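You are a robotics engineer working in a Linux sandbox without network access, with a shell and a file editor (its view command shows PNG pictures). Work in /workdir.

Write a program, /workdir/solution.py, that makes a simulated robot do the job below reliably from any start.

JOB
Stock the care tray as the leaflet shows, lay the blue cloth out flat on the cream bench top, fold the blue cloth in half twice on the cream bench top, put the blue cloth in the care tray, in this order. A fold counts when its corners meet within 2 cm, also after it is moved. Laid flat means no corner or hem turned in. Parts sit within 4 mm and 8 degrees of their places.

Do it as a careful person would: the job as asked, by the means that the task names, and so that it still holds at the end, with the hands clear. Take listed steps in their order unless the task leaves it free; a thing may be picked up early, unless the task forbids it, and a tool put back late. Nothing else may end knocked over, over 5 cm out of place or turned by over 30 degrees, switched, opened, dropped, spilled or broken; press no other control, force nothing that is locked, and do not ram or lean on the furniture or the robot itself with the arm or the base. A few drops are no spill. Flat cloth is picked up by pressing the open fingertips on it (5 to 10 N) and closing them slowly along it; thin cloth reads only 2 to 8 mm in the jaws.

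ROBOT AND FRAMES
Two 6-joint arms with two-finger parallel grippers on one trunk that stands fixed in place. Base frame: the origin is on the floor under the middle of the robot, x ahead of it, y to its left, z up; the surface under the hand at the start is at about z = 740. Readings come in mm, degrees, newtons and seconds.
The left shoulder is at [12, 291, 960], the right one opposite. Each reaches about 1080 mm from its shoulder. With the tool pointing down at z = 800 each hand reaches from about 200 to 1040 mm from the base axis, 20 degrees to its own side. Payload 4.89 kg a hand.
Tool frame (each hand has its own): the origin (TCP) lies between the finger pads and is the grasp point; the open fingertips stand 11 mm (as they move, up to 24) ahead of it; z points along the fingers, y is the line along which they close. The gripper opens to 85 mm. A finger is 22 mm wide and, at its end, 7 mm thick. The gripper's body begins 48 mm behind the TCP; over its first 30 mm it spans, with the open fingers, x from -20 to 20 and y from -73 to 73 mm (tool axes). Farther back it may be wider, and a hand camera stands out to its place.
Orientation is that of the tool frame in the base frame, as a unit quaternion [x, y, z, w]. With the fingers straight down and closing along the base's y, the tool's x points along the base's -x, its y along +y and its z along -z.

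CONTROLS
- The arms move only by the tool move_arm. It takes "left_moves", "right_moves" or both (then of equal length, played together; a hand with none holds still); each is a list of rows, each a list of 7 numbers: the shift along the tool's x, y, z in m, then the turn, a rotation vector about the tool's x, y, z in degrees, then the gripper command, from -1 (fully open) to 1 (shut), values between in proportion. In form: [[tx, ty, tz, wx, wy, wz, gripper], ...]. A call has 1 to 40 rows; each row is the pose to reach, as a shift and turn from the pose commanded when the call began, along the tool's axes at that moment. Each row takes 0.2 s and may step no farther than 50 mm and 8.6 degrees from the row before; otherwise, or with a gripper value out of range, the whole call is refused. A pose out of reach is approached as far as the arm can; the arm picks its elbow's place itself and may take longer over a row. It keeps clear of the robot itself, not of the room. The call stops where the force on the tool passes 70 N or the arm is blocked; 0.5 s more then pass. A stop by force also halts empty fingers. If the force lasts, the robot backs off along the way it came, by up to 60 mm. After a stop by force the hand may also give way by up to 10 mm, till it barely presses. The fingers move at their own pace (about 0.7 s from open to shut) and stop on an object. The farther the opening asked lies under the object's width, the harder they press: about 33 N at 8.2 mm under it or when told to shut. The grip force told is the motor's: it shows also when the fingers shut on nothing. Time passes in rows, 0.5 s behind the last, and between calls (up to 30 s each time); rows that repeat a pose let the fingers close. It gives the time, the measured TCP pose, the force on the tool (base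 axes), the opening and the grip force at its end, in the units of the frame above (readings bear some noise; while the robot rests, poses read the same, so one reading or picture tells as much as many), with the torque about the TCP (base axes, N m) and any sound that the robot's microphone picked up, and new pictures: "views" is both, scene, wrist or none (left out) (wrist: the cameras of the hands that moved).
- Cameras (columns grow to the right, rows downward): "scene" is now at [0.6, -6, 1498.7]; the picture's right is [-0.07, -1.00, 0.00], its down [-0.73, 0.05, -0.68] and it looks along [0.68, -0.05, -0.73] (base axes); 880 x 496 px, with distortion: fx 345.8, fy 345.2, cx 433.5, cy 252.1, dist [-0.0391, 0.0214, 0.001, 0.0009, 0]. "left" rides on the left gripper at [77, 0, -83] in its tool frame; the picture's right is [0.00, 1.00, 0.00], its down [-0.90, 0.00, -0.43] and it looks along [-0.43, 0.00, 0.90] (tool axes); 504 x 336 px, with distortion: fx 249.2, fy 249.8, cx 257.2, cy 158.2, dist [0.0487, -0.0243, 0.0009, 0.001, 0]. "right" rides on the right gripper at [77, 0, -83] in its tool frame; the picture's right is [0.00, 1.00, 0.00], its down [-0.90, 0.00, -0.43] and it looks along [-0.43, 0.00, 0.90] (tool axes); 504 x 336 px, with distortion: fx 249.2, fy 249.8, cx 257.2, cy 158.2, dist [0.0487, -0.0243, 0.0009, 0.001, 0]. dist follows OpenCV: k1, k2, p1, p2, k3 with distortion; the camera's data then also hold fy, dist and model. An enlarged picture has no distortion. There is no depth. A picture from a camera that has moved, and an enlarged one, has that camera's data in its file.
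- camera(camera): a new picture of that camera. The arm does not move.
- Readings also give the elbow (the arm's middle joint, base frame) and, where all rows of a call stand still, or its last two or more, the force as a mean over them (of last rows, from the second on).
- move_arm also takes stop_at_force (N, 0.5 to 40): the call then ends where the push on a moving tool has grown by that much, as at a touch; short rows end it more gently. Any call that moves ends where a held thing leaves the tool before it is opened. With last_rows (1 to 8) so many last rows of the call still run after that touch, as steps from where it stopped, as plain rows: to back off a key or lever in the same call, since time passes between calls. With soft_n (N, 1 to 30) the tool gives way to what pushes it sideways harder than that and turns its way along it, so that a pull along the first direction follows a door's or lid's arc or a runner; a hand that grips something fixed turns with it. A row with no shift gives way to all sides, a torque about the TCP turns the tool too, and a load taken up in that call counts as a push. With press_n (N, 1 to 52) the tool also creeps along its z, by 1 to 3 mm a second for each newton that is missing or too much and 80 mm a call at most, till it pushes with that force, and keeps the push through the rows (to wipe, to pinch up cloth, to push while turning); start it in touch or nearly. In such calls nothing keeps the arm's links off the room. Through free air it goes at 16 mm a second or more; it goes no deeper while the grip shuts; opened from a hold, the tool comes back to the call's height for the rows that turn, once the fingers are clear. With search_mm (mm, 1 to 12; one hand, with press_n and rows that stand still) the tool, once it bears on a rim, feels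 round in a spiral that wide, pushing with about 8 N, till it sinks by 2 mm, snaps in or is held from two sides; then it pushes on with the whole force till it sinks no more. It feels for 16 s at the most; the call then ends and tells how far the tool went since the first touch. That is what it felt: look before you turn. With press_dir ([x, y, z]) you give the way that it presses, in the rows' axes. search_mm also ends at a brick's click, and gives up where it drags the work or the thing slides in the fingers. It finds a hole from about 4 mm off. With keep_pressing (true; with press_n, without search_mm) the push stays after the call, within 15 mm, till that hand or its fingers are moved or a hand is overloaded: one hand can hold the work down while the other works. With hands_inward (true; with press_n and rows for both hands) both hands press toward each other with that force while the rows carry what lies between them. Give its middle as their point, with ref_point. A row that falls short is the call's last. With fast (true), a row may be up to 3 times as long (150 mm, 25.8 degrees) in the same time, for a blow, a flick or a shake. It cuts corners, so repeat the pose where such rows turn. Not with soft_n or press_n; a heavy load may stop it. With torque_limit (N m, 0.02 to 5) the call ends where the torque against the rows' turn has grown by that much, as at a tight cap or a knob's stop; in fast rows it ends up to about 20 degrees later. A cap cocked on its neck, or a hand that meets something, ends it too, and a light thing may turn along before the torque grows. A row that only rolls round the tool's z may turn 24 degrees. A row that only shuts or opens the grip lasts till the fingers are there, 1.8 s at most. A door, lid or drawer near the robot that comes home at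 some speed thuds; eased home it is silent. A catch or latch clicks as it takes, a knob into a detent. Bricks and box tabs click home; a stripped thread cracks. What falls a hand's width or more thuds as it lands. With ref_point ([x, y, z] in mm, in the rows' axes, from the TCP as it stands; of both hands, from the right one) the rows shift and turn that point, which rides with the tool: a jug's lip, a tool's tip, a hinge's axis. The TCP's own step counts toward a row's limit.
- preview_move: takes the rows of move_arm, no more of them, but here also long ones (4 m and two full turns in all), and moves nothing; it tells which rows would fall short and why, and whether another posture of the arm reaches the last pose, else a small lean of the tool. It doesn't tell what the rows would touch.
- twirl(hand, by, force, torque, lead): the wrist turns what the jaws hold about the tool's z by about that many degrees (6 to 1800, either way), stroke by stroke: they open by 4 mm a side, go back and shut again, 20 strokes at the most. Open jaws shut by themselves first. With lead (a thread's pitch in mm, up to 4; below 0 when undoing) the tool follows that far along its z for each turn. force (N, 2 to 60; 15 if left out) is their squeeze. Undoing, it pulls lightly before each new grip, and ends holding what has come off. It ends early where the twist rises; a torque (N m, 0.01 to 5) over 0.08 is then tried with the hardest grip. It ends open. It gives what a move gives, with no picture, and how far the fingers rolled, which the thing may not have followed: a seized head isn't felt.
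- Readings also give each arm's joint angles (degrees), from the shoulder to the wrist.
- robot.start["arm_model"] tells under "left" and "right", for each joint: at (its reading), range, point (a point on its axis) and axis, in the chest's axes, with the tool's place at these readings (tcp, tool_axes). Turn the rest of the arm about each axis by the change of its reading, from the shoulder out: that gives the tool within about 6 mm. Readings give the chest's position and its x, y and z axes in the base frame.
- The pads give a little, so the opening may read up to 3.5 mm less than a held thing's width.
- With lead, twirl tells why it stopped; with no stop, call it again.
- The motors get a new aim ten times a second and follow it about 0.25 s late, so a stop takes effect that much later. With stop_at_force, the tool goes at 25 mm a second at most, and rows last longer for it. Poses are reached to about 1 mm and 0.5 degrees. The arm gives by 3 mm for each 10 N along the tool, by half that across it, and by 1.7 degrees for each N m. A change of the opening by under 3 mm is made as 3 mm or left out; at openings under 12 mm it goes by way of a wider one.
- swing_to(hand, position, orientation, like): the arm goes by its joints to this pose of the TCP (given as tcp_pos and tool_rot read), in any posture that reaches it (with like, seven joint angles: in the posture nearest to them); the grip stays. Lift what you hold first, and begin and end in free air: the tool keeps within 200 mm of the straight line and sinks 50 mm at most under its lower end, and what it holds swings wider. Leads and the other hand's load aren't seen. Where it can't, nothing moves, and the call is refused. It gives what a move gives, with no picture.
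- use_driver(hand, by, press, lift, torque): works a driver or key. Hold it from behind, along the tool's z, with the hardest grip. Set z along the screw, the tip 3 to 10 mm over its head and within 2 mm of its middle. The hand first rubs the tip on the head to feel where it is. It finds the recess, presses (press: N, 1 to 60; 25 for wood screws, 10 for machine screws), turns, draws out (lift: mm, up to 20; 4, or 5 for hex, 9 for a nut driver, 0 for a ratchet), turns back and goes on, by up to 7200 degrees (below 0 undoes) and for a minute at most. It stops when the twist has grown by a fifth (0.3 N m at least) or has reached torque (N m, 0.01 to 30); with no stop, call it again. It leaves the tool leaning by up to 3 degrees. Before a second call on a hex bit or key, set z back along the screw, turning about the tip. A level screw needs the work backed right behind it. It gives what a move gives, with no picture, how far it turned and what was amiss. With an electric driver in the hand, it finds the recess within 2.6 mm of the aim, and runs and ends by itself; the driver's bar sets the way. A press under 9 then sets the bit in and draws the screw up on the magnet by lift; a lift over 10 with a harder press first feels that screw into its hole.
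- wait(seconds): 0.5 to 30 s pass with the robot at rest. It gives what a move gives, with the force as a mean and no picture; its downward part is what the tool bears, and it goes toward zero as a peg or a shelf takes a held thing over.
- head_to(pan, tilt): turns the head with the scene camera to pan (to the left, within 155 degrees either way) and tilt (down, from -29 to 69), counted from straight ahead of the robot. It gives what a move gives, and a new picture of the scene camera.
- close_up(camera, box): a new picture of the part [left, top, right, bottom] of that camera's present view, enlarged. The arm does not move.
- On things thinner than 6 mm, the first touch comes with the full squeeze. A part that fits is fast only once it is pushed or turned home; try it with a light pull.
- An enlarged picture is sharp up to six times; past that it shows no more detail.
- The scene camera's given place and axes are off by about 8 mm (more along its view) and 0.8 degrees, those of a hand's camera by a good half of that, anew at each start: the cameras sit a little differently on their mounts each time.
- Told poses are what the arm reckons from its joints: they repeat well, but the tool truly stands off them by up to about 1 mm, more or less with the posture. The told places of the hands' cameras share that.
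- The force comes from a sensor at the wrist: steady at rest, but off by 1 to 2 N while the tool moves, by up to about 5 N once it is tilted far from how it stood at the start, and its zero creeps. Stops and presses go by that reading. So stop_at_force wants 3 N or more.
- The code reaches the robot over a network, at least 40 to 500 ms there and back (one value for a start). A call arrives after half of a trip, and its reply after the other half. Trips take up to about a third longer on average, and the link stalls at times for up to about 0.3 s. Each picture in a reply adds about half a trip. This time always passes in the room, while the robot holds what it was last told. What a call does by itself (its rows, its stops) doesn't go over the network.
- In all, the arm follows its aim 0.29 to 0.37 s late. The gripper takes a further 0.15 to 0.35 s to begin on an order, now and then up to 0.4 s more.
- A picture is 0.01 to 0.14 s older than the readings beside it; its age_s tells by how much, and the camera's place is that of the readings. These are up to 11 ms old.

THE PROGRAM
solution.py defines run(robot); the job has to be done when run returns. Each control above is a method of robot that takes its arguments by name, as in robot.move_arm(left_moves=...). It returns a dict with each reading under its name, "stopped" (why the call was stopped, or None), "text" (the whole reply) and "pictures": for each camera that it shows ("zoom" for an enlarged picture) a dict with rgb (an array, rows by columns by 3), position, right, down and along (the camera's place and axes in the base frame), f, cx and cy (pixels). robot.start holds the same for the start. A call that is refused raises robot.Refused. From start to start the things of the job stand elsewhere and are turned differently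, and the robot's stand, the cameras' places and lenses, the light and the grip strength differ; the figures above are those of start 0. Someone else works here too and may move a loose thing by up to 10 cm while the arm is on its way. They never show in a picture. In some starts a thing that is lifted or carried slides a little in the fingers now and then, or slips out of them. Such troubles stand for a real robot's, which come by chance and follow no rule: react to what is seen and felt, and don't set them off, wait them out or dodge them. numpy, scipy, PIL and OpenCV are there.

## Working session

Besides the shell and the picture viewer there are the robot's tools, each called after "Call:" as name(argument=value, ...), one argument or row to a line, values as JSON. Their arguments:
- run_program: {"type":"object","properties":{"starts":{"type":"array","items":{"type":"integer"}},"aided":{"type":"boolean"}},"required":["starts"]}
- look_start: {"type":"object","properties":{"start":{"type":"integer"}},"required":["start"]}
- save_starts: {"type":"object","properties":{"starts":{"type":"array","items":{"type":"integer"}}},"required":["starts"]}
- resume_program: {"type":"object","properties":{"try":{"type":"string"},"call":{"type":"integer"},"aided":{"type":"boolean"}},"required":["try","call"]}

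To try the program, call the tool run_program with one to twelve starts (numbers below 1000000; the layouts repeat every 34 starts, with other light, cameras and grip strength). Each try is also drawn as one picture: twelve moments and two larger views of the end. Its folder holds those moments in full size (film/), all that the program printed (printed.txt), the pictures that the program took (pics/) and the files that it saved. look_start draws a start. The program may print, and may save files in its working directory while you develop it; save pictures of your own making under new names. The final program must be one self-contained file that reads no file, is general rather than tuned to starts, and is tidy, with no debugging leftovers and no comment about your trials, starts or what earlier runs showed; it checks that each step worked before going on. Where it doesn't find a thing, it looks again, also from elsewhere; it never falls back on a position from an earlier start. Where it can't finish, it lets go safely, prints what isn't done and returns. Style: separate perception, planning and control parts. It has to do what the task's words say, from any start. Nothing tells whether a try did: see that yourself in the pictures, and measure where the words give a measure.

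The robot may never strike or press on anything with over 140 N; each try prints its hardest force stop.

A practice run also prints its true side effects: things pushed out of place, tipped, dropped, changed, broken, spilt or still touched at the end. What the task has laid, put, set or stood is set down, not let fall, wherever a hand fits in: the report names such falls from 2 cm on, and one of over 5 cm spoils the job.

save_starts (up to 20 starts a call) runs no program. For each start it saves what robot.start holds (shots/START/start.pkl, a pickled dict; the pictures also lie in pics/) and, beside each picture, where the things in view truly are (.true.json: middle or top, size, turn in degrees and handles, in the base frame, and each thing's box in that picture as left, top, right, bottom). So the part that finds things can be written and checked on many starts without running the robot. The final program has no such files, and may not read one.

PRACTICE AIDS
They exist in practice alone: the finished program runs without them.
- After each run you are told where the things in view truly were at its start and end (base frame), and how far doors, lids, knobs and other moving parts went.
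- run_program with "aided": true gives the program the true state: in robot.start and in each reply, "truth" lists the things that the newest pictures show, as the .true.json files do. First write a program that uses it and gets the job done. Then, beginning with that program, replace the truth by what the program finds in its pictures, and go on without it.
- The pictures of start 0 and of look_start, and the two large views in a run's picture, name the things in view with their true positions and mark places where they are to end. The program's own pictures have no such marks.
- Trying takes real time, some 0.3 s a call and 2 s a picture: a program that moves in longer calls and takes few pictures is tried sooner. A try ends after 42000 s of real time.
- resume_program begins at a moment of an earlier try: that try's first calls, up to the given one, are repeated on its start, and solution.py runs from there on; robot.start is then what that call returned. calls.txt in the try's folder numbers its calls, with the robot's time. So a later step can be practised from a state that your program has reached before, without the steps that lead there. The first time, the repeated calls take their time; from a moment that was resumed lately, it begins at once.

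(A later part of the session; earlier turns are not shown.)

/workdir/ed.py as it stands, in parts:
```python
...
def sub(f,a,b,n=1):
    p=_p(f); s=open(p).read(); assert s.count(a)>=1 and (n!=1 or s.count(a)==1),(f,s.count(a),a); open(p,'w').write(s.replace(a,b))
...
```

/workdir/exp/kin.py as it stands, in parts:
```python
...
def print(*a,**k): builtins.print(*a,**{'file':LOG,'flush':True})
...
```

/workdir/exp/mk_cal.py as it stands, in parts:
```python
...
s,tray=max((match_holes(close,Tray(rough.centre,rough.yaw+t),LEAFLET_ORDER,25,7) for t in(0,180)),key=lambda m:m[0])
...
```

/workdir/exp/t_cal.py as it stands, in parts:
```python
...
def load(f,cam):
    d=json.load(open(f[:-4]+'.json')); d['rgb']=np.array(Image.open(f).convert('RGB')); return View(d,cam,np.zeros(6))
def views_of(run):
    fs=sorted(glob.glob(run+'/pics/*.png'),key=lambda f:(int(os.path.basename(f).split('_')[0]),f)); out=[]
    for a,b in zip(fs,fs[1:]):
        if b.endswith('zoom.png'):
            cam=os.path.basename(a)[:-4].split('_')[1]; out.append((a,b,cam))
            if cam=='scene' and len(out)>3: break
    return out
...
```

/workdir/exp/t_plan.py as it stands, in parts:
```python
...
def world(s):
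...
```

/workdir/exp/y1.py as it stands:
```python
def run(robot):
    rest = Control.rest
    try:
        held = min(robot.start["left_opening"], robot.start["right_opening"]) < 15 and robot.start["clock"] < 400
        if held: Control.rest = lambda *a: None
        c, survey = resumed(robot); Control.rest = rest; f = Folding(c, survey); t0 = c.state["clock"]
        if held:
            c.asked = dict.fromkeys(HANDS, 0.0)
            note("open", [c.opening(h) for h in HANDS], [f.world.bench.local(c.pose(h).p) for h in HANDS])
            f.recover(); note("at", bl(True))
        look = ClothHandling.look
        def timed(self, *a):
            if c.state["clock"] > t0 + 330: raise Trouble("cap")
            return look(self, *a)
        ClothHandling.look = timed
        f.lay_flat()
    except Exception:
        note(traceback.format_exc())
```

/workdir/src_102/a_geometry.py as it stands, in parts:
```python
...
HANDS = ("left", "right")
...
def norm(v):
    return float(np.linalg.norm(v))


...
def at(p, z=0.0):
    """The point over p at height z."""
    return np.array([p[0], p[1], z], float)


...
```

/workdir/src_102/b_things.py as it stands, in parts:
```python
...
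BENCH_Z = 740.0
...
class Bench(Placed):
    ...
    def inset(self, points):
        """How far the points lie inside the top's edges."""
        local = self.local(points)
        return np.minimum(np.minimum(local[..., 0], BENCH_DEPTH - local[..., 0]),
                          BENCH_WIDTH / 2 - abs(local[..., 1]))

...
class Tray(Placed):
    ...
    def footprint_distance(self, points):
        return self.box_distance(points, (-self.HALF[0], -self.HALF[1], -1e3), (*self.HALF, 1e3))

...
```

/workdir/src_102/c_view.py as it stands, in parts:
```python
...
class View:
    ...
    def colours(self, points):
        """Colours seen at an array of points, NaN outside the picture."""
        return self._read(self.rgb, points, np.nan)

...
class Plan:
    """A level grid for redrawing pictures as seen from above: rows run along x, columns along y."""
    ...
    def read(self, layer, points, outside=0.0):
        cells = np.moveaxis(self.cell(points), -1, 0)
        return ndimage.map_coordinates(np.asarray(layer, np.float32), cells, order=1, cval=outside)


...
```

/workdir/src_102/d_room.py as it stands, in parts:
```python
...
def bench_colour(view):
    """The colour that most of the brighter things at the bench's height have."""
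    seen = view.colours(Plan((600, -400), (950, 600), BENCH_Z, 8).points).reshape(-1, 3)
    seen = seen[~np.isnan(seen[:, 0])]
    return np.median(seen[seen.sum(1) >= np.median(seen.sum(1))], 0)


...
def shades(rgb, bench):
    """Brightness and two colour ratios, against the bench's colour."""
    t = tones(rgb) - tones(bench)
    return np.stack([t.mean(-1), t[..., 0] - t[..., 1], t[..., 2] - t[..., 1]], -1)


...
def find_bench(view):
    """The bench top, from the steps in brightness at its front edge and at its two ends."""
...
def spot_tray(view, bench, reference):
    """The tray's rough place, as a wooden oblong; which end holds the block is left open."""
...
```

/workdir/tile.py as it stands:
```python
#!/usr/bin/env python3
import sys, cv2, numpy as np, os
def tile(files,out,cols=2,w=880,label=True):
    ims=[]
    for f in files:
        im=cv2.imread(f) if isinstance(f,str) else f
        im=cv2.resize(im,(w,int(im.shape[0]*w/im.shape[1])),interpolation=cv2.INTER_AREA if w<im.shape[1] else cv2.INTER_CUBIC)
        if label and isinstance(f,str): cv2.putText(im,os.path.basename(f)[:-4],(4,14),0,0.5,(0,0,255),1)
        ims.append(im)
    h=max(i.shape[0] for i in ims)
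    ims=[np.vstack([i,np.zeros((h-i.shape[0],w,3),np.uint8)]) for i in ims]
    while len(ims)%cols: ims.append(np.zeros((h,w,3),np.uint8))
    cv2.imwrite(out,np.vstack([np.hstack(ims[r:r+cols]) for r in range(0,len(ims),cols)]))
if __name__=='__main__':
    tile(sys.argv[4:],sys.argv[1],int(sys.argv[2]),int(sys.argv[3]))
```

View /workdir/v/a.png

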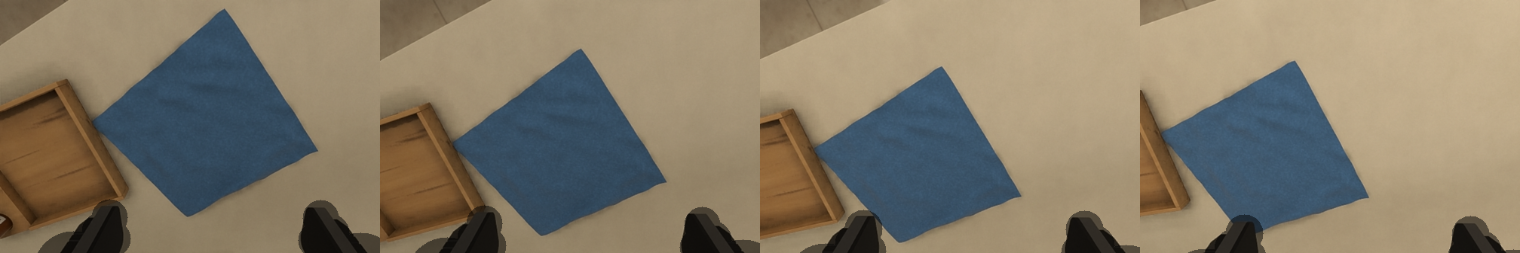

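```bash
cd /workdir && sed -n 1,100p src/p_stock.py; grep -n "def bench_colour" -A16 src/*.py | cut -d- -f3-; grep -n "def shades" -A10 src/*.py | cut -d- -f3-; python3 -c "
import pickle
for s in (150,151,153): print(pickle.load(open('runs/102_start%d/cal.pkl'%s,'rb'))[1])"
```

```text
# ======================================================================================
# The steps of the job
# ======================================================================================

class Survey:
    """Finds the things and keeps the world up to date."""

    def __init__(self, control):
        self.control, self.world, self.references = control, control.world, {}
        self.rough_bench, self.edge_points = None, []

    def reference(self, view):
        if view.camera not in self.references:
            self.references[view.camera] = bench_colour(view)
        return bench_colour_in(view, self.references[view.camera])

    def first_look(self):
        control, world = self.control, self.world
        control.rest()
        world.bench = find_bench(control.turn_head((720, 0, BENCH_Z)))
        view = control.turn_head(world.bench.point(250, -100))
        world.leaflet = find_leaflet(view, world.bench, self.reference(view))
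        self.find_tray()
        self.calibrate()
        view = control.look("scene")
        world.bench = find_bench(view)
        world.leaflet = find_leaflet(view, world.bench, self.reference(view))

    def find_tray(self):
        """From the head, and from other angles of the head if it is not seen at once."""
        control, world = self.control, self.world
        for aside in (None, -300, 300):
            view = control.look("scene") if aside is None else control.turn_head(world.bench.point(250, aside))
            rough = spot_tray(view, world.bench, self.reference(view))
            if rough is None:
                continue
            close = control.enlarge(view, rough.centre, 200)
            if not world.empty_holes():
                yaw = rough.yaw if abs(wrap(rough.yaw - world.tray.yaw)) < 90 else rough.yaw + 180
                world.tray = Tray(rough.centre, yaw)
                return
            score, tray = max((match_holes(close, Tray(rough.centre, rough.yaw + turn), world.empty_holes(), 25, 7)
                               for turn in (0, 180)), key=lambda match: match[0])
            if score > 0.24:
                world.tray = fit_tray([close], [tray], world.empty_holes(), control.mounts)[0]
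                return
        raise Trouble("the care tray was not found")

    def calibrate(self):
        """Finds how the cameras sit on their mounts from several views of the tray."""
        control, world = self.control, self.world
        tray, views, guesses = world.tray, [], []
        corners = [tray.point(u, v, 35) for u in (-155, 155) for v in (-112, 112)]
        for hand in HANDS:
            arm = control.arms[hand]
            target = tray.point(45, 0, 35)
            facing = bearing(target - arm.base)
            for turn, distance, sight in ((-85, 290, (-18, 0)), (-40, 400, (-15, 20)), (0, 250, (-18, 0)),
                                          (0, 430, (-30, 0)), (40, 400, (-15, -20)), (85, 290, (-18, 0))):
                pose = arm.viewpoint(target, distance, facing + turn, sight)
                if pose is None or pose.p[2] < BENCH_Z + 150 or control.travel(hand, pose, FULL_OPENING):
                    continue
                whole = control.look(hand)
                view = control.enlarge(whole, corners, 12)
                score, guess = match_holes(view, tray, LEAFLET_ORDER, 90, 5)
                if score > 0.3:
                    views.append(view)
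                    guesses.append(guess)
                if distance > 420 or hand not in self.references:
                    self.references[hand] = bench_colour(whole)
            control.rest([hand])
        cameras = [hand for hand in HANDS if sum(view.camera == hand for view in views) >= 2]
        if not cameras:
            raise Trouble("the hand cameras did not see the care tray")
        world.tray, control.mounts, _ = fit_tray(views, guesses, LEAFLET_ORDER, control.mounts, cameras)
        close = control.look_closely("scene", corners, 20)
        guess = match_holes(close, tray, LEAFLET_ORDER, 25, 4)[1]
        control.mounts = fit_tray([close], [guess], LEAFLET_ORDER, control.mounts, ["scene"], world.tray)[1]

    def spot_items(self, view, kinds, plan):
        """Notes those of the kinds that the view shows upright on the bench."""
        for kind in kinds:
            middles = self.world.resting_places(plan, kind) + UP * kind.height / 2
            score, item = spot_item([view], [self.reference(view)], kind, middles, [UP])
            if score > 0.5:
                self.world.items[kind] = item

    def find_items(self):
        """Looks over the bench round the tray from the head."""
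        control, world = self.control, self.world
        whole = control.look("scene")
        cloth = spot_cloth(whole, self.reference(whole), world.bench)
        world.heap = None if cloth is None else cloth[::15] + UP * 5
        middle = world.bench.local(world.tray.centre)[1]
        corners = [world.bench.point(u, middle + v, z) for u in (0, 560) for v in (-560, 260) for z in (0, 110)]
        view = control.enlarge(whole, corners)
        self.spot_items(view, world.empty_holes(), Plan(np.min(corners, 0), np.max(corners, 0), BENCH_Z, 3.5))

src/d_room.py:16:def bench_colour(view):
    """The colour that most of the brighter things at the bench's height have."""
    seen = view.colours(Plan((600, -400), (950, 600), BENCH_Z, 8).points).reshape(-1, 3)
    seen = seen[~np.isnan(seen[:, 0])]
    return np.median(seen[seen.sum(1) >= np.median(seen.sum(1))], 0)


src/d_room.py:23:def bench_colour_in(view, known):
    """The known colour of the bench, at the brightness that it has in this view."""
    shade = shades(view.rgb[::4, ::4], known).reshape(-1, 3)
    bare = shade[(abs(shade[:, 1]) < 0.04) & (abs(shade[:, 2]) < 0.05) & (abs(shade[:, 0]) < 0.5)]
    if len(bare) < 0.08 * len(shade):
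        return known
    return known * math.exp(np.percentile(bare[:, 0], 65))


def shades(rgb, bench):
    """Brightness and two colour ratios, against the bench's colour."""
    t = tones(rgb) - tones(bench)
    return np.stack([t.mean(-1), t[..., 0] - t[..., 1], t[..., 2] - t[..., 1]], -1)


def likeness(shade, colour):
    middle, spread = COLOURS[colour]
src/d_room.py:32:def shades(rgb, bench):
    """Brightness and two colour ratios, against the bench's colour."""
    t = tones(rgb) - tones(bench)
    return np.stack([t.mean(-1), t[..., 0] - t[..., 1], t[..., 2] - t[..., 1]], -1)


def likeness(shade, colour):
    middle, spread = COLOURS[colour]
    return np.nan_to_num(np.exp(-0.5 * (((shade - middle) / spread) ** 2).sum(-1) / 1.5))


{'scene': array([210.79297, 187.23438, 149.32812], dtype=float32), 'left': array([134.99023, 101.125  ,  62.25   ], dtype=float32), 'right': array([157.5625 , 129.86914, 100.26758], dtype=float32)}
{'scene': array([173.33398, 170.4375 , 157.26953], dtype=float32), 'left': array([189.28125, 185.12305, 171.22461], dtype=float32), 'right': array([170.40039, 160.72461, 144.28711], dtype=float32)}
{'scene': array([241.48438, 227.62598, 200.9292 ], dtype=float32), 'left': array([140.86816, 129.70508, 112.8125 ], dtype=float32), 'right': array([148.99219, 129.3125 , 111.1875 ], dtype=float32)}
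```

```bash
cd /workdir && grep -n "bench_colour(" src/*.py; cat > exp/t_ref.py <<'E'
import sys,pickle; __name__='m'
exec(open('/workdir/exp/t_cal.py').read())
from multiprocessing import Pool
def new(view,bench,tray):
    P=Plan((600,-400),(950,600),BENCH_Z,8).points.reshape(-1,3); P=P[(tray.footprint_distance(P)>30)&(bench.inset(P)>0)]
    seen=view.colours(P); seen=seen[~np.isnan(seen[:,0])]
    return np.median(seen[seen.sum(1)>=np.median(seen.sum(1))],0),len(seen)
def one(RUN):
    vs=views_of(RUN); whole=load(vs[0][0],'scene'); bench=find_bench(whole); tray=spot_tray(whole,bench,bench_colour(whole)); out=RUN[-3:]
    for h in HANDS:
        V=[load(a,c) for a,b,c in vs[1:-1] if c==h]
        d=[norm(v.eye-at(tray.centre,775)) for v in V]; far=V[int(np.argmax([v.eye[2]+0.3*x for v,x in zip(V,d)]))]
        r=new(far,bench,tray)[0]
        out+=' | %s n=%d old'%(h[0],len(V))+' '.join('%2d'%round(100*abs(shades(bench_colour(v),r)[1:]).max()) for v in V)+' new '+' '.join('%d'%round(100*abs(shades(new(v,bench,tray)[0],r)[1:]).max()) for v in V)+' min %d'%min(new(v,bench,tray)[1] for v in V)
    return out
for l in Pool(4).map(one,sorted(glob.glob('runs/102_*')+glob.glob('runs/099_*'))): print(l)
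E
python3 exp/t_ref.py
```

```text
src/d_room.py:16:def bench_colour(view):
src/p_stock.py:16:            self.references[view.camera] = bench_colour(view)
src/p_stock.py:72:                    self.references[hand] = bench_colour(whole)Traceback (most recent call last):
  File "/workdir/exp/t_ref.py", line 16, in <module>
    for l in Pool(4).map(one,sorted(glob.glob('runs/102_*')+glob.glob('runs/099_*'))): print(l)
             ~~~~~~~~~~~^^^^^^^^^^^^^^^^^^^^^^^^^^^^^^^^^^^^^^^^^^^^^^^^^^^^^^^^^^^^^
    return self._map_async(func, iterable, mapstar, chunksize).get()
           ~~~~~~~~~~~~~~~~~~~~~~~~~~~~~~~~~~~~~~~~~~~~~~~~~~~~~~~^^
    raise self._value
    put(task)
    ~~~^^^^^^
    self._send_bytes(_ForkingPickler.dumps(obj))
                     ~~~~~~~~~~~~~~~~~~~~~^^^^^
    cls(buf, protocol).dump(obj)
    ~~~~~~~~~~~~~~~~~~~~~~~^^^^^
_pickle.PicklingError: Can't pickle <function one at 0x7f2741e4a660>: import of module 'm' failed
```

```bash
cd /workdir && sed -i 's/Pool(4).map(/map(/' exp/t_ref.py && time python3 exp/t_ref.py
```

```text
133 | l n=6 old10  1  2  0  0  0 new 1 0 1 0 0 0 min 374 | r n=6 old 2  1  3  0  0  0 new 0 0 0 0 0 0 min 777
134 | l n=6 old 1  1  1  1  0  1 new 1 0 1 0 0 0 min 585 | r n=6 old 1  1  1  0  0  1 new 1 1 1 0 1 0 min 1254
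135 | l n=6 old 6  1  2  0  0  0 new 0 0 1 0 1 1 min 465 | r n=6 old 4  1  4  1  0  2 new 1 0 1 0 0 0 min 1037
136 | l n=6 old18  1  3  0  0  1 new 0 0 1 0 0 0 min 178 | r n=6 old 3  1  2  0  0  1 new 1 1 0 0 0 0 min 557
137 | l n=6 old13  1  5  1  0  1 new 1 0 1 0 0 0 min 233 | r n=6 old 5  1  4  1  0  5 new 2 1 1 0 0 0 min 636
138 | l n=6 old 3  1  2  1  0  1 new 1 0 1 0 1 0 min 753 | r n=6 old 2  1  1  0  1  0 new 1 0 0 0 1 1 min 1305
139 | l n=6 old 5  1  3  1  0  1 new 1 1 0 0 1 1 min 1467 | r n=6 old 4  1  4  0  0  0 new 1 0 0 0 0 0 min 2082
140 | l n=6 old 2  0  1  0  0  1 new 1 0 0 0 1 0 min 759 | r n=6 old 3  0  1  0  0  0 new 0 0 0 0 1 0 min 1703
141 | l n=6 old 6  0  1  0  0  0 new 1 0 0 0 0 0 min 853 | r n=6 old 4  0  0  0  0  0 new 0 0 0 0 0 0 min 1913
142 | l n=6 old11  0  2  0  0  1 new 1 0 1 0 0 0 min 661 | r n=6 old 5  0  0  0  0  1 new 0 1 0 0 0 0 min 1099
143 | l n=6 old20  1  1  0  1  0 new 1 0 0 0 1 0 min 193 | r n=6 old 2  1  1  0  0  1 new 1 1 1 0 0 0 min 599
144 | l n=6 old19  3  3  1  0  0 new 1 0 1 0 1 0 min 268 | r n=6 old 4  2  2  1  0  1 new 1 1 1 0 1 1 min 549
145 | l n=6 old 6  1  2  0  0  3 new 1 0 1 0 0 1 min 753 | r n=6 old 7  3  6  1  0  2 new 1 1 1 0 0 0 min 1035
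146 | l n=6 old 3  0  2  0  0  1 new 1 0 0 0 0 0 min 731 | r n=6 old 2  1  6  1  0  6 new 0 0 1 0 1 0 min 1200
147 | l n=6 old 7  1  3  0  0  1 new 2 1 1 0 0 0 min 817 | r n=6 old 4  2  1  1  0  1 new 1 0 1 0 0 0 min 1408
148 | l n=6 old19  7 13  1  0  2 new 1 0 1 0 1 0 min 272 | r n=6 old13 10  8  1  0  3 new 2 2 1 0 0 0 min 468
149 | l n=6 old 7  1  4  0  0  1 new 0 1 1 0 0 0 min 480 | r n=6 old 7  3  6  1  1  1 new 0 0 0 0 0 1 min 776
150 | l n=6 old22 16 13  1  0  4 new 2 2 2 0 1 0 min 199 | r n=6 old 8  3  6  1  0  2 new 2 2 2 0 0 0 min 675
151 | l n=6 old 1  1  1  1  0  0 new 1 0 0 0 0 0 min 2090 | r n=6 old 1  0  0  0  0  0 new 1 0 0 0 0 0 min 1178
152 | l n=6 old 4  1  2  1  0  1 new 0 0 1 0 0 0 min 693 | r n=6 old 2  2  6  1  1  6 new 2 2 2 0 1 0 min 1048
153 | l n=6 old 4  1  2  1  0  1 new 0 1 1 0 0 1 min 1078 | r n=6 old 6  2  8  0  0  5 new 1 0 1 0 0 1 min 1265
154 | l n=6 old 2  0  2  0  0  0 new 0 0 0 0 0 0 min 920 | r n=6 old 1  1  1  0  0  0 new 1 0 1 0 0 0 min 1616
155 | l n=6 old 3  0  1  0  0  1 new 1 0 0 0 0 0 min 827 | r n=6 old 1  0  0  0  0  0 new 0 0 0 0 0 0 min 1512
156 | l n=6 old 4  0  1  0  0  0 new 1 0 0 0 0 0 min 804 | r n=6 old 2  1  0  0  0  0 new 0 0 0 0 0 0 min 1406
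real	0m11.671s
user	0m11.022s
sys	0m0.550s
```

```bash
cd /workdir && cat > e1.py <<'E'
from ed import *
sub('src/d_room.py','''def bench_colour(view):
    """The colour that most of the brighter things at the bench's height have."""
    seen = view.colours(Plan((600, -400), (950, 600), BENCH_Z, 8).points).reshape(-1, 3)
''','''def bench_colour(view, tray):
    """The colour that most of the brighter things at the bench's height have, but for the tray if its place is known."""
    points = Plan((600, -400), (950, 600), BENCH_Z, 8).points.reshape(-1, 3)
    seen = view.colours(points[tray.footprint_distance(points) > 30] if tray else points)
''')
sub('src/p_stock.py','= bench_colour(view)','= bench_colour(view, self.world.tray)')
sub('src/p_stock.py','= bench_colour(whole)','= bench_colour(whole, tray)')
sub('exp/mk_cal.py','bench_colour(whole)','bench_colour(whole,None)')
sub('exp/mk_cal.py','bench_colour(v)','bench_colour(v,tray)')
sub('exp/y1.py','t0 + 330','t0 + 230')
E
python3 e1.py; grep -n "class World" -A12 src/*.py | cut -d- -f3-; grep -n "bench_colour(" src/*.py; python3 exp/mk_cal.py 102_start150; ./res.sh y1 102_start150
```

```text
src/g_arms.py:147:class World:
    """What is known of the things on the bench.

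    heap: points of the cloth while it is to be left alone; shunned: poses from which a hand failed to get at it."""

    def __init__(self):
        self.bench = self.tray = self.leaflet = self.heap = None
        self.items = {}
        self.stocked, self.shunned = [], []

    def empty_holes(self):
        return [kind for kind in LEAFLET_ORDER if kind not in self.stocked]

src/d_room.py:16:def bench_colour(view, tray):
src/p_stock.py:16:            self.references[view.camera] = bench_colour(view, self.world.tray)
src/p_stock.py:72:                    self.references[hand] = bench_colour(whole, tray)
[ 662.3 -263.3  740. ] 264.0431072911722 [ 482. -102.  740.]
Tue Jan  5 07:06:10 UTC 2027
```

Call:
resume_program(
  try="102_start150",
  call=329,
  aided=true,
)

```text
start 150: the program ran to its end; ended at 714 s after 137 calls; force stops 0; side effects: none; picture: runs/106_start150/film.png
truly, at the start (base frame, mm): care tray middle [663.0, -263.0, 760.0], turned -96.0 degrees; worktop oil bottle middle [872.0, -542.0, 793.0], turned 33.0 degrees; wood soap bottle middle [858.0, -295.0, 789.0], turned -65.0 degrees; beeswax jar middle [880.0, -377.0, 766.0], turned -159.0 degrees; touch-up stick middle [883.0, -167.0, 775.0], turned 80.0 degrees; touch-up pen middle [844.0, -133.0, 776.0], turned -64.0 degrees; blue cloth middle [760.0, 69.0, 760.0], its own corners [[729.0, 180.0, 741.0], [771.0, 81.0, 741.0], [855.0, -23.0, 741.0], [703.0, 84.0, 775.0]], 20% lying open; cream bench top top [880.0, -100.0, 740.0], turned -90.0 degrees; care tray top [668.0, -217.0, 746.0], turned -96.0 degrees
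truly, at the end (base frame, mm): care tray middle [663.0, -263.0, 760.0], turned -96.0 degrees; wood soap bottle middle [678.0, -370.0, 795.0], turned -96.0 degrees; beeswax jar middle [621.0, -364.0, 772.0], turned -93.0 degrees; touch-up stick middle [568.0, -332.0, 781.0], turned 38.0 degrees; touch-up pen middle [562.0, -383.0, 782.0], turned -44.0 degrees; blue cloth middle [647.0, 98.0, 741.0], its own corners [[777.0, 260.0, 741.0], [805.0, -27.0, 741.0], [517.0, -66.0, 745.0], [487.0, 226.0, 741.0]], 98% lying open; care tray top [668.0, -217.0, 746.0], turned -96.0 degrees
```

```bash
cd /workdir; cut -c1-200 runs/106_start150/log.txt | grep -v "agrees\|TRUE\|edge" | head -30; python3 tile.py v/a.png 5 300 runs/106_start150/cl_0[1-5].png
```

```text
  473 #7 FACT 0.96 0.93 sides [259.,287.,290.,286.] skew 35.2 blunt [3.,6.,1.,2.]
  473 #7 SMOOTH 4.17 (2 3) 19.0
  496 #20 FACT 0.93 0.90 sides [256.,289.,288.,277.] skew 25.8 blunt [-1.,5.,2.,2.]
  496 #20 SMOOTH -252.4 (2 1) 19.0
  522 #36 FACT 0.95 0.93 sides [255.,289.,290.,285.] skew 29.9 blunt [4.,6.,2.,2.]
  522 #36 SMOOTH -164.9 (1 0) 19.0
  548 #52 FACT 0.98 0.95 sides [264.,292.,290.,288.] skew 28.3 blunt [4.,-1.,-1.,2.]
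  548 #52 SMOOTH 2.38 (2 3) 19.0
  572 #65 FACT 0.98 0.95 sides [263.,280.,290.,287.] skew 36.2 blunt [5.,4.,1.,2.]
  572 #65 SCRAPE 27.4 (1) (186.8 198.8 174.8 162.8) (True)
  600 #72 SHIFT 19 ((20.0 20.0 [3.5,1.8,-5.9]) (0.00 0.00 [1.5,-1.4,-5.2]))
  610 #77 FACT 0.96 0.93 sides [288.,287.,254.,287.] skew 38.1 blunt [-2.,3.,3.,-1.]
  610 #77 tray wrong 1
  624 #83 SHIFT 2 ((0.00 0.00 [2.6,-0.3,-5.6]) (0.00 0.00 [2.2,0.9,-5.]))
  633 #91 tray wrong 1
  646 #97 SHIFT 2 ((0.00 0.00 [0.7,0.,-5.5]) (0.00 0.00 [0.9,0.2,-5.1]))
  654 #102 FACT 1.00 0.98 sides [290.,282.,284.,288.] skew 19.4 blunt [-1.,4.,2.,2.]
  654 #102 tray wrong 1
  654 #102 SMOOTH 8.32 (0 1) 19.0
  676 #115 FACT 1.01 0.98 sides [290.,287.,288.,288.] skew 14.6 blunt [-2.,3.,2.,2.]
  676 #115 tray wrong 1
  676 #115 SMOOTH -81.7 (1 2) 19.0
  699 #128 FACT 1.01 0.98 sides [288.,287.,287.,290.] skew 13.8 blunt [-2.,4.,2.,2.]
  699 #128 tray wrong 1
  699 #128 SMOOTH -173.8 (3 2) 19.0
  714 #137 Traceback (most recent call last):
  File "solution.py", line 3421, in run
    f.lay_flat()
    ~~~~~~~~~~^^
  File "solution.py", line 2869, in lay_flat
```

View /workdir/v/a.png

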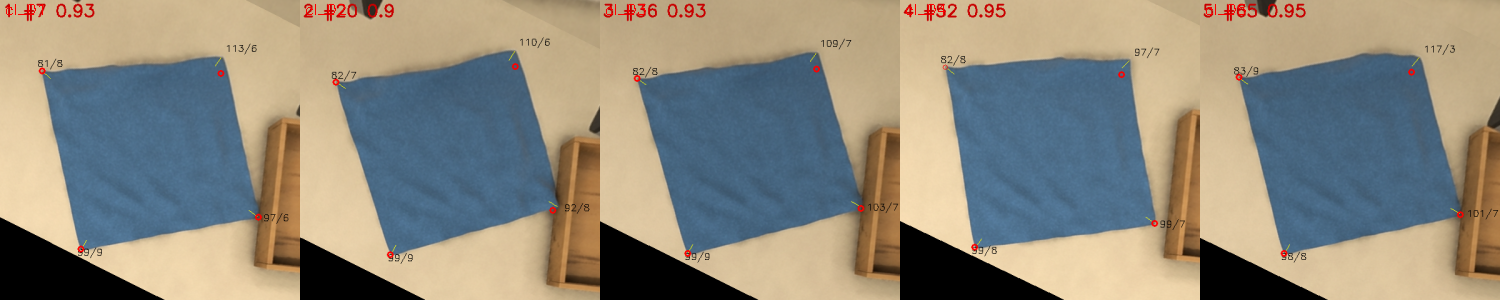

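```bash
cd /workdir && python3 final.py use && rm -rf src_107 && cp -r src src_107 && grep -n -i -E "truth|debug|note\(|show\(|imwrite|pickle|traceback" solution.py | head; grep -n "except self.robot.Refused" -B6 -A6 solution.py
```

```text
unused globals []
hole undefined {'BLOCK_TOP'} unused set()
3206 lines; over 130: 0
2122-                    for hand in paths}
2123-        for first in range(0, count, 40):
2124-            part = slice(first, first + 40)
2125-            rows = {hand + "_moves": self._rows(hand, path[part], openings[hand][part]) for hand, path in paths.items()}
2126-            try:
2127-                reply = self.call("move_arm", **options, **rows)
2128:            except self.robot.Refused as refusal:
2129-                return str(refusal)
2130-            self.asked.update({hand: float(openings[hand][part][-1]) for hand in paths})
2131-            if reply["stopped"]:
2132-                return reply["stopped"]
2133-            if not options and any(norm(self.pose(hand).p - path[part][-1].p) > 12 for hand, path in paths.items()):
2134-                return "fell short"
```

Call:
run_program(
  starts=[157,158,159,160,161,162,163,164,165,166,167,168],
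)

```text
start 157: the program ran to its end; ended at 808 s after 437 calls; force stops 0; side effects: none; picture: runs/107_start157/film.png
truly, at the start (base frame, mm): care tray middle [719.0, -208.0, 760.0], turned -88.0 degrees; worktop oil bottle middle [918.0, -223.0, 793.0], turned 65.0 degrees; wood soap bottle middle [923.0, -364.0, 789.0], turned 163.0 degrees; beeswax jar middle [881.0, -543.0, 766.0], turned -172.0 degrees; touch-up stick middle [947.0, -434.0, 775.0], turned -14.0 degrees; touch-up pen middle [878.0, -42.0, 776.0], turned -128.0 degrees; blue cloth middle [733.0, 95.0, 757.0], its own corners [[714.0, 196.0, 741.0], [712.0, 107.0, 741.0], [818.0, -15.0, 741.0], [658.0, 106.0, 741.0]], 27% lying open; cream bench top top [980.0, -50.0, 740.0], turned -90.0 degrees; care tray top [717.0, -162.0, 746.0], turned -88.0 degrees
truly, at the end (base frame, mm): care tray middle [719.0, -208.0, 760.0], turned -88.0 degrees; worktop oil bottle middle [802.0, -310.0, 799.0], turned -88.0 degrees; wood soap bottle middle [750.0, -311.0, 795.0], turned -88.0 degrees; beeswax jar middle [692.0, -314.0, 772.0], turned -87.0 degrees; touch-up stick middle [635.0, -290.0, 781.0], turned -32.0 degrees; touch-up pen middle [638.0, -342.0, 782.0], turned -97.0 degrees; blue cloth middle [710.0, -161.0, 749.0], its own corners [[637.0, -233.0, 750.0], [635.0, -227.0, 747.0], [644.0, -233.0, 753.0], [647.0, -238.0, 750.0]], 27% lying open; cream bench top top [980.0, -50.0, 740.0], turned -90.0 degrees; care tray top [717.0, -162.0, 746.0], turned -88.0 degrees
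Done: the tray is stocked, and the cloth lies folded in it.

start 158: the program ran to its end; ended at 861 s after 533 calls; force stops 0; side effects: none; picture: runs/107_start158/film.png
truly, at the start (base frame, mm): care tray middle [620.0, -55.0, 760.0], turned -92.0 degrees; worktop oil bottle middle [656.0, -374.0, 793.0], turned -167.0 degrees; wood soap bottle middle [616.0, -313.0, 789.0], turned -157.0 degrees; beeswax jar middle [785.0, -132.0, 766.0], turned 170.0 degrees; touch-up stick middle [877.0, -283.0, 775.0], turned 53.0 degrees; touch-up pen middle [837.0, 94.0, 776.0], turned -124.0 degrees; blue cloth middle [666.0, 302.0, 759.0], its own corners [[624.0, 400.0, 741.0], [667.0, 316.0, 742.0], [777.0, 214.0, 741.0], [610.0, 310.0, 741.0]], 24% lying open; cream bench top top [880.0, 100.0, 740.0], turned -90.0 degrees; care tray top [621.0, -9.0, 746.0], turned -92.0 degrees
truly, at the end (base frame, mm): care tray middle [620.0, -55.0, 760.0], turned -92.0 degrees; worktop oil bottle middle [694.0, -162.0, 799.0], turned -92.0 degrees; wood soap bottle middle [642.0, -161.0, 795.0], turned -92.0 degrees; beeswax jar middle [585.0, -159.0, 772.0], turned -96.0 degrees; touch-up stick middle [531.0, -131.0, 781.0], turned 23.0 degrees; touch-up pen middle [530.0, -183.0, 782.0], turned 145.0 degrees; blue cloth middle [614.0, -11.0, 749.0], its own corners [[541.0, -81.0, 747.0], [543.0, -77.0, 747.0], [543.0, -75.0, 753.0], [547.0, -79.0, 750.0]], 27% lying open; cream bench top top [880.0, 100.0, 740.0], turned -90.0 degrees; care tray top [621.0, -9.0, 746.0], turned -92.0 degrees
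Done: the tray is stocked, and the cloth lies folded in it.

start 159: the program ran to its end; ended at 1434 s after 725 calls; force stops 0; side effects: none; picture: runs/107_start159/film.png
truly, at the start (base frame, mm): care tray middle [715.0, -145.0, 760.0], turned -91.0 degrees; worktop oil bottle middle [835.0, -385.0, 793.0], turned 118.0 degrees; wood soap bottle middle [723.0, -399.0, 789.0], turned -140.0 degrees; beeswax jar middle [670.0, -497.0, 766.0], turned 69.0 degrees; touch-up stick middle [595.0, -420.0, 775.0], turned -148.0 degrees; touch-up pen middle [968.0, -9.0, 776.0], turned -101.0 degrees; blue cloth middle [733.0, 216.0, 757.0], its own corners [[729.0, 344.0, 741.0], [713.0, 223.0, 741.0], [794.0, 100.0, 741.0], [685.0, 229.0, 755.0]], 19% lying open; cream bench top top [930.0, 0.0, 740.0], turned -90.0 degrees; care tray top [715.0, -99.0, 746.0], turned -91.0 degrees
truly, at the end (base frame, mm): care tray middle [715.0, -145.0, 760.0], turned -91.0 degrees; worktop oil bottle middle [791.0, -250.0, 799.0], turned -91.0 degrees; wood soap bottle middle [739.0, -249.0, 795.0], turned -91.0 degrees; beeswax jar middle [682.0, -249.0, 772.0], turned -90.0 degrees; touch-up stick middle [627.0, -223.0, 781.0], turned -167.0 degrees; touch-up pen middle [626.0, -275.0, 782.0], turned 129.0 degrees; blue cloth middle [709.0, -96.0, 749.0], its own corners [[643.0, -168.0, 751.0], [643.0, -169.0, 752.0], [641.0, -169.0, 754.0], [638.0, -165.0, 747.0]], 25% lying open; cream bench top top [930.0, 0.0, 740.0], turned -90.0 degrees; care tray top [715.0, -99.0, 746.0], turned -91.0 degrees
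Beginning again with the cloth: a layer of it hangs loose.
Done: the tray is stocked, and the cloth lies folded in it.

start 160: the program ran to its end; ended at 780 s after 490 calls; force stops 0; side effects: none; picture: runs/107_start160/film.png
truly, at the start (base frame, mm): care tray middle [663.0, -136.0, 760.0], turned -90.0 degrees; worktop oil bottle middle [873.0, -234.0, 793.0], turned -29.0 degrees; wood soap bottle middle [587.0, -331.0, 789.0], turned 114.0 degrees; beeswax jar middle [851.0, -425.0, 766.0], turned -123.0 degrees; touch-up stick middle [835.0, -55.0, 775.0], turned 113.0 degrees; touch-up pen middle [831.0, -166.0, 776.0], turned -87.0 degrees; blue cloth middle [761.0, 163.0, 756.0], its own corners [[725.0, 276.0, 741.0], [708.0, 180.0, 743.0], [853.0, 53.0, 741.0], [749.0, 198.0, 769.0]], 23% lying open; cream bench top top [880.0, 0.0, 740.0], turned -90.0 degrees; care tray top [663.0, -90.0, 746.0], turned -90.0 degrees
truly, at the end (base frame, mm): care tray middle [663.0, -136.0, 760.0], turned -90.0 degrees; worktop oil bottle middle [742.0, -240.0, 799.0], turned -92.0 degrees; wood soap bottle middle [690.0, -241.0, 795.0], turned -89.0 degrees; beeswax jar middle [633.0, -241.0, 772.0], turned -89.0 degrees; touch-up stick middle [577.0, -215.0, 781.0], turned 60.0 degrees; touch-up pen middle [577.0, -267.0, 782.0], turned -56.0 degrees; blue cloth middle [661.0, -89.0, 749.0], its own corners [[590.0, -161.0, 752.0], [594.0, -164.0, 747.0], [595.0, -164.0, 747.0], [602.0, -163.0, 747.0]], 26% lying open; cream bench top top [880.0, 0.0, 740.0], turned -90.0 degrees; care tray top [663.0, -90.0, 746.0], turned -90.0 degrees
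Done: the tray is stocked, and the cloth lies folded in it.

start 161: the program ran to its end; ended at 3080 s after 1663 calls; force stops 0; side effects: none; picture: runs/107_start161/film.png
truly, at the start (base frame, mm): care tray middle [720.0, -110.0, 760.0], turned -96.0 degrees; worktop oil bottle middle [812.0, -433.0, 793.0], turned 65.0 degrees; wood soap bottle middle [628.0, -344.0, 789.0], turned -40.0 degrees; beeswax jar middle [700.0, -380.0, 766.0], turned 13.0 degrees; touch-up stick middle [955.0, -417.0, 775.0], turned -41.0 degrees; touch-up pen middle [875.0, -9.0, 776.0], turned -100.0 degrees; blue cloth middle [812.0, 202.0, 759.0], its own corners [[804.0, 322.0, 743.0], [825.0, 218.0, 741.0], [907.0, 103.0, 741.0], [772.0, 250.0, 758.0]], 21% lying open; cream bench top top [930.0, 50.0, 740.0], turned -90.0 degrees; care tray top [725.0, -64.0, 746.0], turned -96.0 degrees
truly, at the end (base frame, mm): care tray middle [720.0, -110.0, 760.0], turned -96.0 degrees; worktop oil bottle middle [786.0, -222.0, 799.0], turned -97.0 degrees; wood soap bottle middle [735.0, -217.0, 795.0], turned -95.0 degrees; beeswax jar middle [678.0, -211.0, 772.0], turned -95.0 degrees; touch-up stick middle [626.0, -180.0, 781.0], turned -61.0 degrees; touch-up pen middle [619.0, -232.0, 782.0], turned 170.0 degrees; blue cloth middle [722.0, -64.0, 749.0], its own corners [[648.0, -126.0, 753.0], [651.0, -129.0, 751.0], [642.0, -128.0, 752.0], [641.0, -126.0, 747.0]], 27% lying open; cream bench top top [930.0, 50.0, 740.0], turned -90.0 degrees; care tray top [725.0, -64.0, 746.0], turned -96.0 degrees
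Beginning again with the cloth: the corners of the second fold do not meet.
Beginning again with the cloth: the corners of the first fold do not meet.
Done: the tray is stocked, and the cloth lies folded in it.

start 162: the program ran to its end; ended at 1285 s after 699 calls; force stops 0; side effects: none; picture: runs/107_start162/film.png
truly, at the start (base frame, mm): care tray middle [655.0, -142.0, 760.0], turned -89.0 degrees; worktop oil bottle middle [637.0, -401.0, 793.0], turned 92.0 degrees; wood soap bottle middle [529.0, -493.0, 789.0], turned -57.0 degrees; beeswax jar middle [710.0, -389.0, 766.0], turned -57.0 degrees; touch-up stick middle [946.0, -110.0, 775.0], turned -5.0 degrees; touch-up pen middle [870.0, -128.0, 776.0], turned -105.0 degrees; blue cloth middle [697.0, 176.0, 758.0], its own corners [[627.0, 281.0, 741.0], [682.0, 180.0, 741.0], [822.0, 132.0, 741.0], [633.0, 143.0, 741.0]], 26% lying open; cream bench top top [880.0, 0.0, 740.0], turned -90.0 degrees; care tray top [654.0, -96.0, 746.0], turned -89.0 degrees
truly, at the end (base frame, mm): care tray middle [655.0, -142.0, 760.0], turned -89.0 degrees; worktop oil bottle middle [735.0, -246.0, 799.0], turned -87.0 degrees; wood soap bottle middle [683.0, -247.0, 795.0], turned -89.0 degrees; beeswax jar middle [626.0, -248.0, 772.0], turned -89.0 degrees; touch-up stick middle [570.0, -224.0, 781.0], turned -35.0 degrees; touch-up pen middle [570.0, -275.0, 782.0], turned -75.0 degrees; blue cloth middle [644.0, -92.0, 749.0], its own corners [[582.0, -170.0, 755.0], [580.0, -168.0, 748.0], [579.0, -170.0, 747.0], [585.0, -160.0, 761.0]], 26% lying open; cream bench top top [880.0, 0.0, 740.0], turned -90.0 degrees; care tray top [654.0, -96.0, 746.0], turned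 -89.0 degrees
Beginning again with the cloth: the corners of the second fold do not meet.
Done: the tray is stocked, and the cloth lies folded in it.

start 163: the program ran to its end; ended at 1309 s after 709 calls; force stops 0; side effects: none; picture: runs/107_start163/film.png
truly, at the start (base frame, mm): care tray middle [670.0, -28.0, 760.0], turned 94.0 degrees; worktop oil bottle middle [865.0, -66.0, 793.0], turned 150.0 degrees; wood soap bottle middle [703.0, -324.0, 789.0], turned -4.0 degrees; beeswax jar middle [881.0, -274.0, 766.0], turned -159.0 degrees; touch-up stick middle [840.0, -147.0, 775.0], turned 13.0 degrees; touch-up pen middle [826.0, 17.0, 776.0], turned -126.0 degrees; blue cloth middle [782.0, 367.0, 759.0], its own corners [[778.0, 469.0, 741.0], [751.0, 388.0, 741.0], [838.0, 284.0, 745.0], [754.0, 409.0, 750.0]], 17% lying open; cream bench top top [930.0, 150.0, 740.0], turned -90.0 degrees; care tray top [674.0, -74.0, 746.0], turned 94.0 degrees
truly, at the end (base frame, mm): care tray middle [670.0, -28.0, 760.0], turned 94.0 degrees; worktop oil bottle middle [585.0, 71.0, 799.0], turned 94.0 degrees; wood soap bottle middle [636.0, 75.0, 795.0], turned 93.0 degrees; beeswax jar middle [693.0, 79.0, 772.0], turned 95.0 degrees; touch-up stick middle [751.0, 58.0, 781.0], turned -17.0 degrees; touch-up pen middle [746.0, 110.0, 782.0], turned -105.0 degrees; blue cloth middle [666.0, -66.0, 749.0], its own corners [[606.0, -145.0, 759.0], [600.0, -136.0, 747.0], [600.0, -139.0, 752.0], [607.0, -145.0, 748.0]], 26% lying open; cream bench top top [930.0, 150.0, 740.0], turned -90.0 degrees; care tray top [674.0, -74.0, 746.0], turned 94.0 degrees
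Beginning again with the cloth: the corners of the second fold do not meet.
Done: the tray is stocked, and the cloth lies folded in it.

start 164: the program ran to its end; ended at 680 s after 448 calls; force stops 0; side effects: none; picture: runs/107_start164/film.png
truly, at the start (base frame, mm): care tray middle [705.0, -130.0, 760.0], turned -98.0 degrees; worktop oil bottle middle [932.0, -103.0, 793.0], turned -146.0 degrees; wood soap bottle middle [662.0, -366.0, 789.0], turned 14.0 degrees; beeswax jar middle [900.0, -301.0, 766.0], turned -61.0 degrees; touch-up stick middle [748.0, -340.0, 775.0], turned -153.0 degrees; touch-up pen middle [968.0, -14.0, 776.0], turned -108.0 degrees; blue cloth middle [724.0, 268.0, 756.0], its own corners [[712.0, 379.0, 741.0], [693.0, 291.0, 741.0], [819.0, 159.0, 741.0], [637.0, 283.0, 741.0]], 30% lying open; cream bench top top [930.0, 50.0, 740.0], turned -90.0 degrees; care tray top [711.0, -84.0, 746.0], turned -98.0 degrees
truly, at the end (base frame, mm): care tray middle [705.0, -130.0, 760.0], turned -98.0 degrees; worktop oil bottle middle [767.0, -244.0, 799.0], turned -98.0 degrees; wood soap bottle middle [715.0, -237.0, 795.0], turned -98.0 degrees; beeswax jar middle [659.0, -229.0, 772.0], turned -98.0 degrees; touch-up stick middle [607.0, -195.0, 781.0], turned 166.0 degrees; touch-up pen middle [600.0, -248.0, 782.0], turned 123.0 degrees; blue cloth middle [705.0, -84.0, 749.0], its own corners [[626.0, -142.0, 747.0], [631.0, -139.0, 756.0], [629.0, -150.0, 750.0], [626.0, -140.0, 750.0]], 27% lying open; cream bench top top [930.0, 50.0, 740.0], turned -90.0 degrees; care tray top [711.0, -84.0, 746.0], turned -98.0 degrees
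Done: the tray is stocked, and the cloth lies folded in it.

start 165: the program ran to its end; ended at 1508 s after 765 calls; force stops 0; side effects: none; picture: runs/107_start165/film.png
truly, at the start (base frame, mm): care tray middle [678.0, -56.0, 760.0], turned -87.0 degrees; worktop oil bottle middle [907.0, -111.0, 793.0], turned -150.0 degrees; wood soap bottle middle [769.0, -424.0, 789.0], turned 149.0 degrees; beeswax jar middle [581.0, -305.0, 766.0], turned -81.0 degrees; touch-up stick middle [737.0, -323.0, 775.0], turned 48.0 degrees; touch-up pen middle [898.0, 64.0, 776.0], turned -84.0 degrees; blue cloth middle [705.0, 289.0, 759.0], its own corners [[702.0, 409.0, 741.0], [715.0, 309.0, 741.0], [779.0, 179.0, 741.0], [685.0, 313.0, 772.0]], 20% lying open; cream bench top top [880.0, 100.0, 740.0], turned -90.0 degrees; care tray top [676.0, -10.0, 746.0], turned -87.0 degrees
truly, at the end (base frame, mm): care tray middle [678.0, -56.0, 760.0], turned -87.0 degrees; worktop oil bottle middle [760.0, -158.0, 799.0], turned -88.0 degrees; wood soap bottle middle [708.0, -160.0, 795.0], turned -87.0 degrees; beeswax jar middle [652.0, -163.0, 772.0], turned -87.0 degrees; touch-up stick middle [595.0, -140.0, 781.0], turned 16.0 degrees; touch-up pen middle [598.0, -192.0, 782.0], turned -175.0 degrees; blue cloth middle [666.0, -8.0, 749.0], its own corners [[604.0, -88.0, 751.0], [598.0, -77.0, 748.0], [597.0, -80.0, 747.0], [607.0, -83.0, 760.0]], 26% lying open; cream bench top top [880.0, 100.0, 740.0], turned -90.0 degrees; care tray top [676.0, -10.0, 746.0], turned -87.0 degrees
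Beginning again with the cloth: the corners of the second fold do not meet.
Done: the tray is stocked, and the cloth lies folded in it.

start 166: the program ran to its end; ended at 4453 s after 1948 calls; force stops 0; side effects: none; picture: runs/107_start166/film.png
truly, at the start (base frame, mm): care tray middle [624.0, -238.0, 760.0], turned -90.0 degrees; worktop oil bottle middle [542.0, -503.0, 793.0], turned 25.0 degrees; wood soap bottle middle [891.0, -323.0, 789.0], turned -55.0 degrees; beeswax jar middle [835.0, -494.0, 766.0], turned 117.0 degrees; touch-up stick middle [870.0, -176.0, 775.0], turned 151.0 degrees; touch-up pen middle [829.0, -209.0, 776.0], turned -69.0 degrees; blue cloth middle [684.0, 47.0, 758.0], its own corners [[638.0, 158.0, 741.0], [642.0, 64.0, 751.0], [795.0, -35.0, 741.0], [617.0, 35.0, 741.0]], 25% lying open; cream bench top top [880.0, -100.0, 740.0], turned -90.0 degrees; care tray top [623.0, -192.0, 746.0], turned -90.0 degrees
truly, at the end (base frame, mm): care tray middle [624.0, -238.0, 760.0], turned -90.0 degrees; worktop oil bottle middle [703.0, -343.0, 799.0], turned -89.0 degrees; wood soap bottle middle [651.0, -342.0, 795.0], turned -89.0 degrees; beeswax jar middle [594.0, -344.0, 772.0], turned -89.0 degrees; touch-up stick middle [537.0, -317.0, 781.0], turned 111.0 degrees; touch-up pen middle [538.0, -369.0, 782.0], turned -38.0 degrees; blue cloth middle [616.0, -186.0, 749.0], its own corners [[550.0, -258.0, 752.0], [551.0, -257.0, 760.0], [552.0, -263.0, 758.0], [551.0, -260.0, 757.0]], 26% lying open; cream bench top top [880.0, -100.0, 740.0], turned -90.0 degrees; care tray top [623.0, -192.0, 746.0], turned -90.0 degrees
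Beginning again with the cloth: the corners of the second fold do not meet.
Beginning again with the cloth: the corners of the first fold do not meet.
Beginning again with the cloth: the corners of the first fold do not meet.
Done: the tray is stocked, and the cloth lies folded in it.

start 167: the program ran to its end; ended at 728 s after 451 calls; force stops 0; side effects: none; picture: runs/107_start167/film.png
truly, at the start (base frame, mm): care tray middle [691.0, -191.0, 760.0], turned -85.0 degrees; worktop oil bottle middle [662.0, -422.0, 793.0], turned 115.0 degrees; wood soap bottle middle [878.0, -443.0, 789.0], turned -126.0 degrees; beeswax jar middle [776.0, -506.0, 766.0], turned -89.0 degrees; touch-up stick middle [908.0, -235.0, 775.0], turned -120.0 degrees; touch-up pen middle [985.0, -131.0, 776.0], turned -68.0 degrees; blue cloth middle [808.0, 96.0, 760.0], its own corners [[779.0, 212.0, 742.0], [766.0, 109.0, 741.0], [907.0, 1.0, 741.0], [755.0, 105.0, 787.0]], 20% lying open; cream bench top top [930.0, -50.0, 740.0], turned -90.0 degrees; care tray top [686.0, -146.0, 746.0], turned -85.0 degrees
truly, at the end (base frame, mm): care tray middle [691.0, -191.0, 760.0], turned -85.0 degrees; worktop oil bottle middle [778.0, -288.0, 799.0], turned -83.0 degrees; wood soap bottle middle [726.0, -294.0, 795.0], turned -85.0 degrees; beeswax jar middle [669.0, -299.0, 772.0], turned -85.0 degrees; touch-up stick middle [612.0, -278.0, 781.0], turned -139.0 degrees; touch-up pen middle [616.0, -330.0, 782.0], turned -38.0 degrees; blue cloth middle [681.0, -142.0, 749.0], its own corners [[617.0, -220.0, 753.0], [623.0, -221.0, 747.0], [624.0, -222.0, 757.0], [629.0, -224.0, 751.0]], 26% lying open; cream bench top top [930.0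, -50.0, 740.0], turned -90.0 degrees; care tray top [686.0, -146.0, 746.0], turned -85.0 degrees
Done: the tray is stocked, and the cloth lies folded in it.

start 168: the program ran to its end; ended at 4243 s after 2187 calls; force stops 0; side effects: none; picture: runs/107_start168/film.png
truly, at the start (base frame, mm): care tray middle [630.0, -137.0, 760.0], turned -86.0 degrees; worktop oil bottle middle [671.0, -550.0, 793.0], turned -157.0 degrees; wood soap bottle middle [791.0, -14.0, 789.0], turned -64.0 degrees; beeswax jar middle [724.0, -435.0, 766.0], turned 84.0 degrees; touch-up stick middle [826.0, -206.0, 775.0], turned -151.0 degrees; touch-up pen middle [893.0, -1.0, 776.0], turned -56.0 degrees; blue cloth middle [710.0, 195.0, 757.0], its own corners [[683.0, 304.0, 741.0], [684.0, 194.0, 741.0], [807.0, 80.0, 746.0], [646.0, 237.0, 743.0]], 25% lying open; cream bench top top [880.0, 0.0, 740.0], turned -90.0 degrees; care tray top [627.0, -91.0, 746.0], turned -86.0 degrees
truly, at the end (base frame, mm): care tray middle [630.0, -137.0, 760.0], turned -86.0 degrees; worktop oil bottle middle [714.0, -237.0, 799.0], turned -86.0 degrees; wood soap bottle middle [663.0, -240.0, 795.0], turned -88.0 degrees; beeswax jar middle [607.0, -245.0, 772.0], turned -85.0 degrees; touch-up stick middle [549.0, -222.0, 781.0], turned 170.0 degrees; touch-up pen middle [552.0, -275.0, 782.0], turned -137.0 degrees; blue cloth middle [621.0, -93.0, 749.0], its own corners [[555.0, -164.0, 762.0], [555.0, -168.0, 757.0], [551.0, -165.0, 756.0], [554.0, -163.0, 747.0]], 26% lying open; cream bench top top [880.0, 0.0, 740.0], turned -90.0 degrees; care tray top [627.0, -92.0, 746.0], turned -86.0 degrees
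Beginning again with the cloth: the corners of the second fold do not meet.
Done: the tray is stocked, and the cloth lies folded in it.
```

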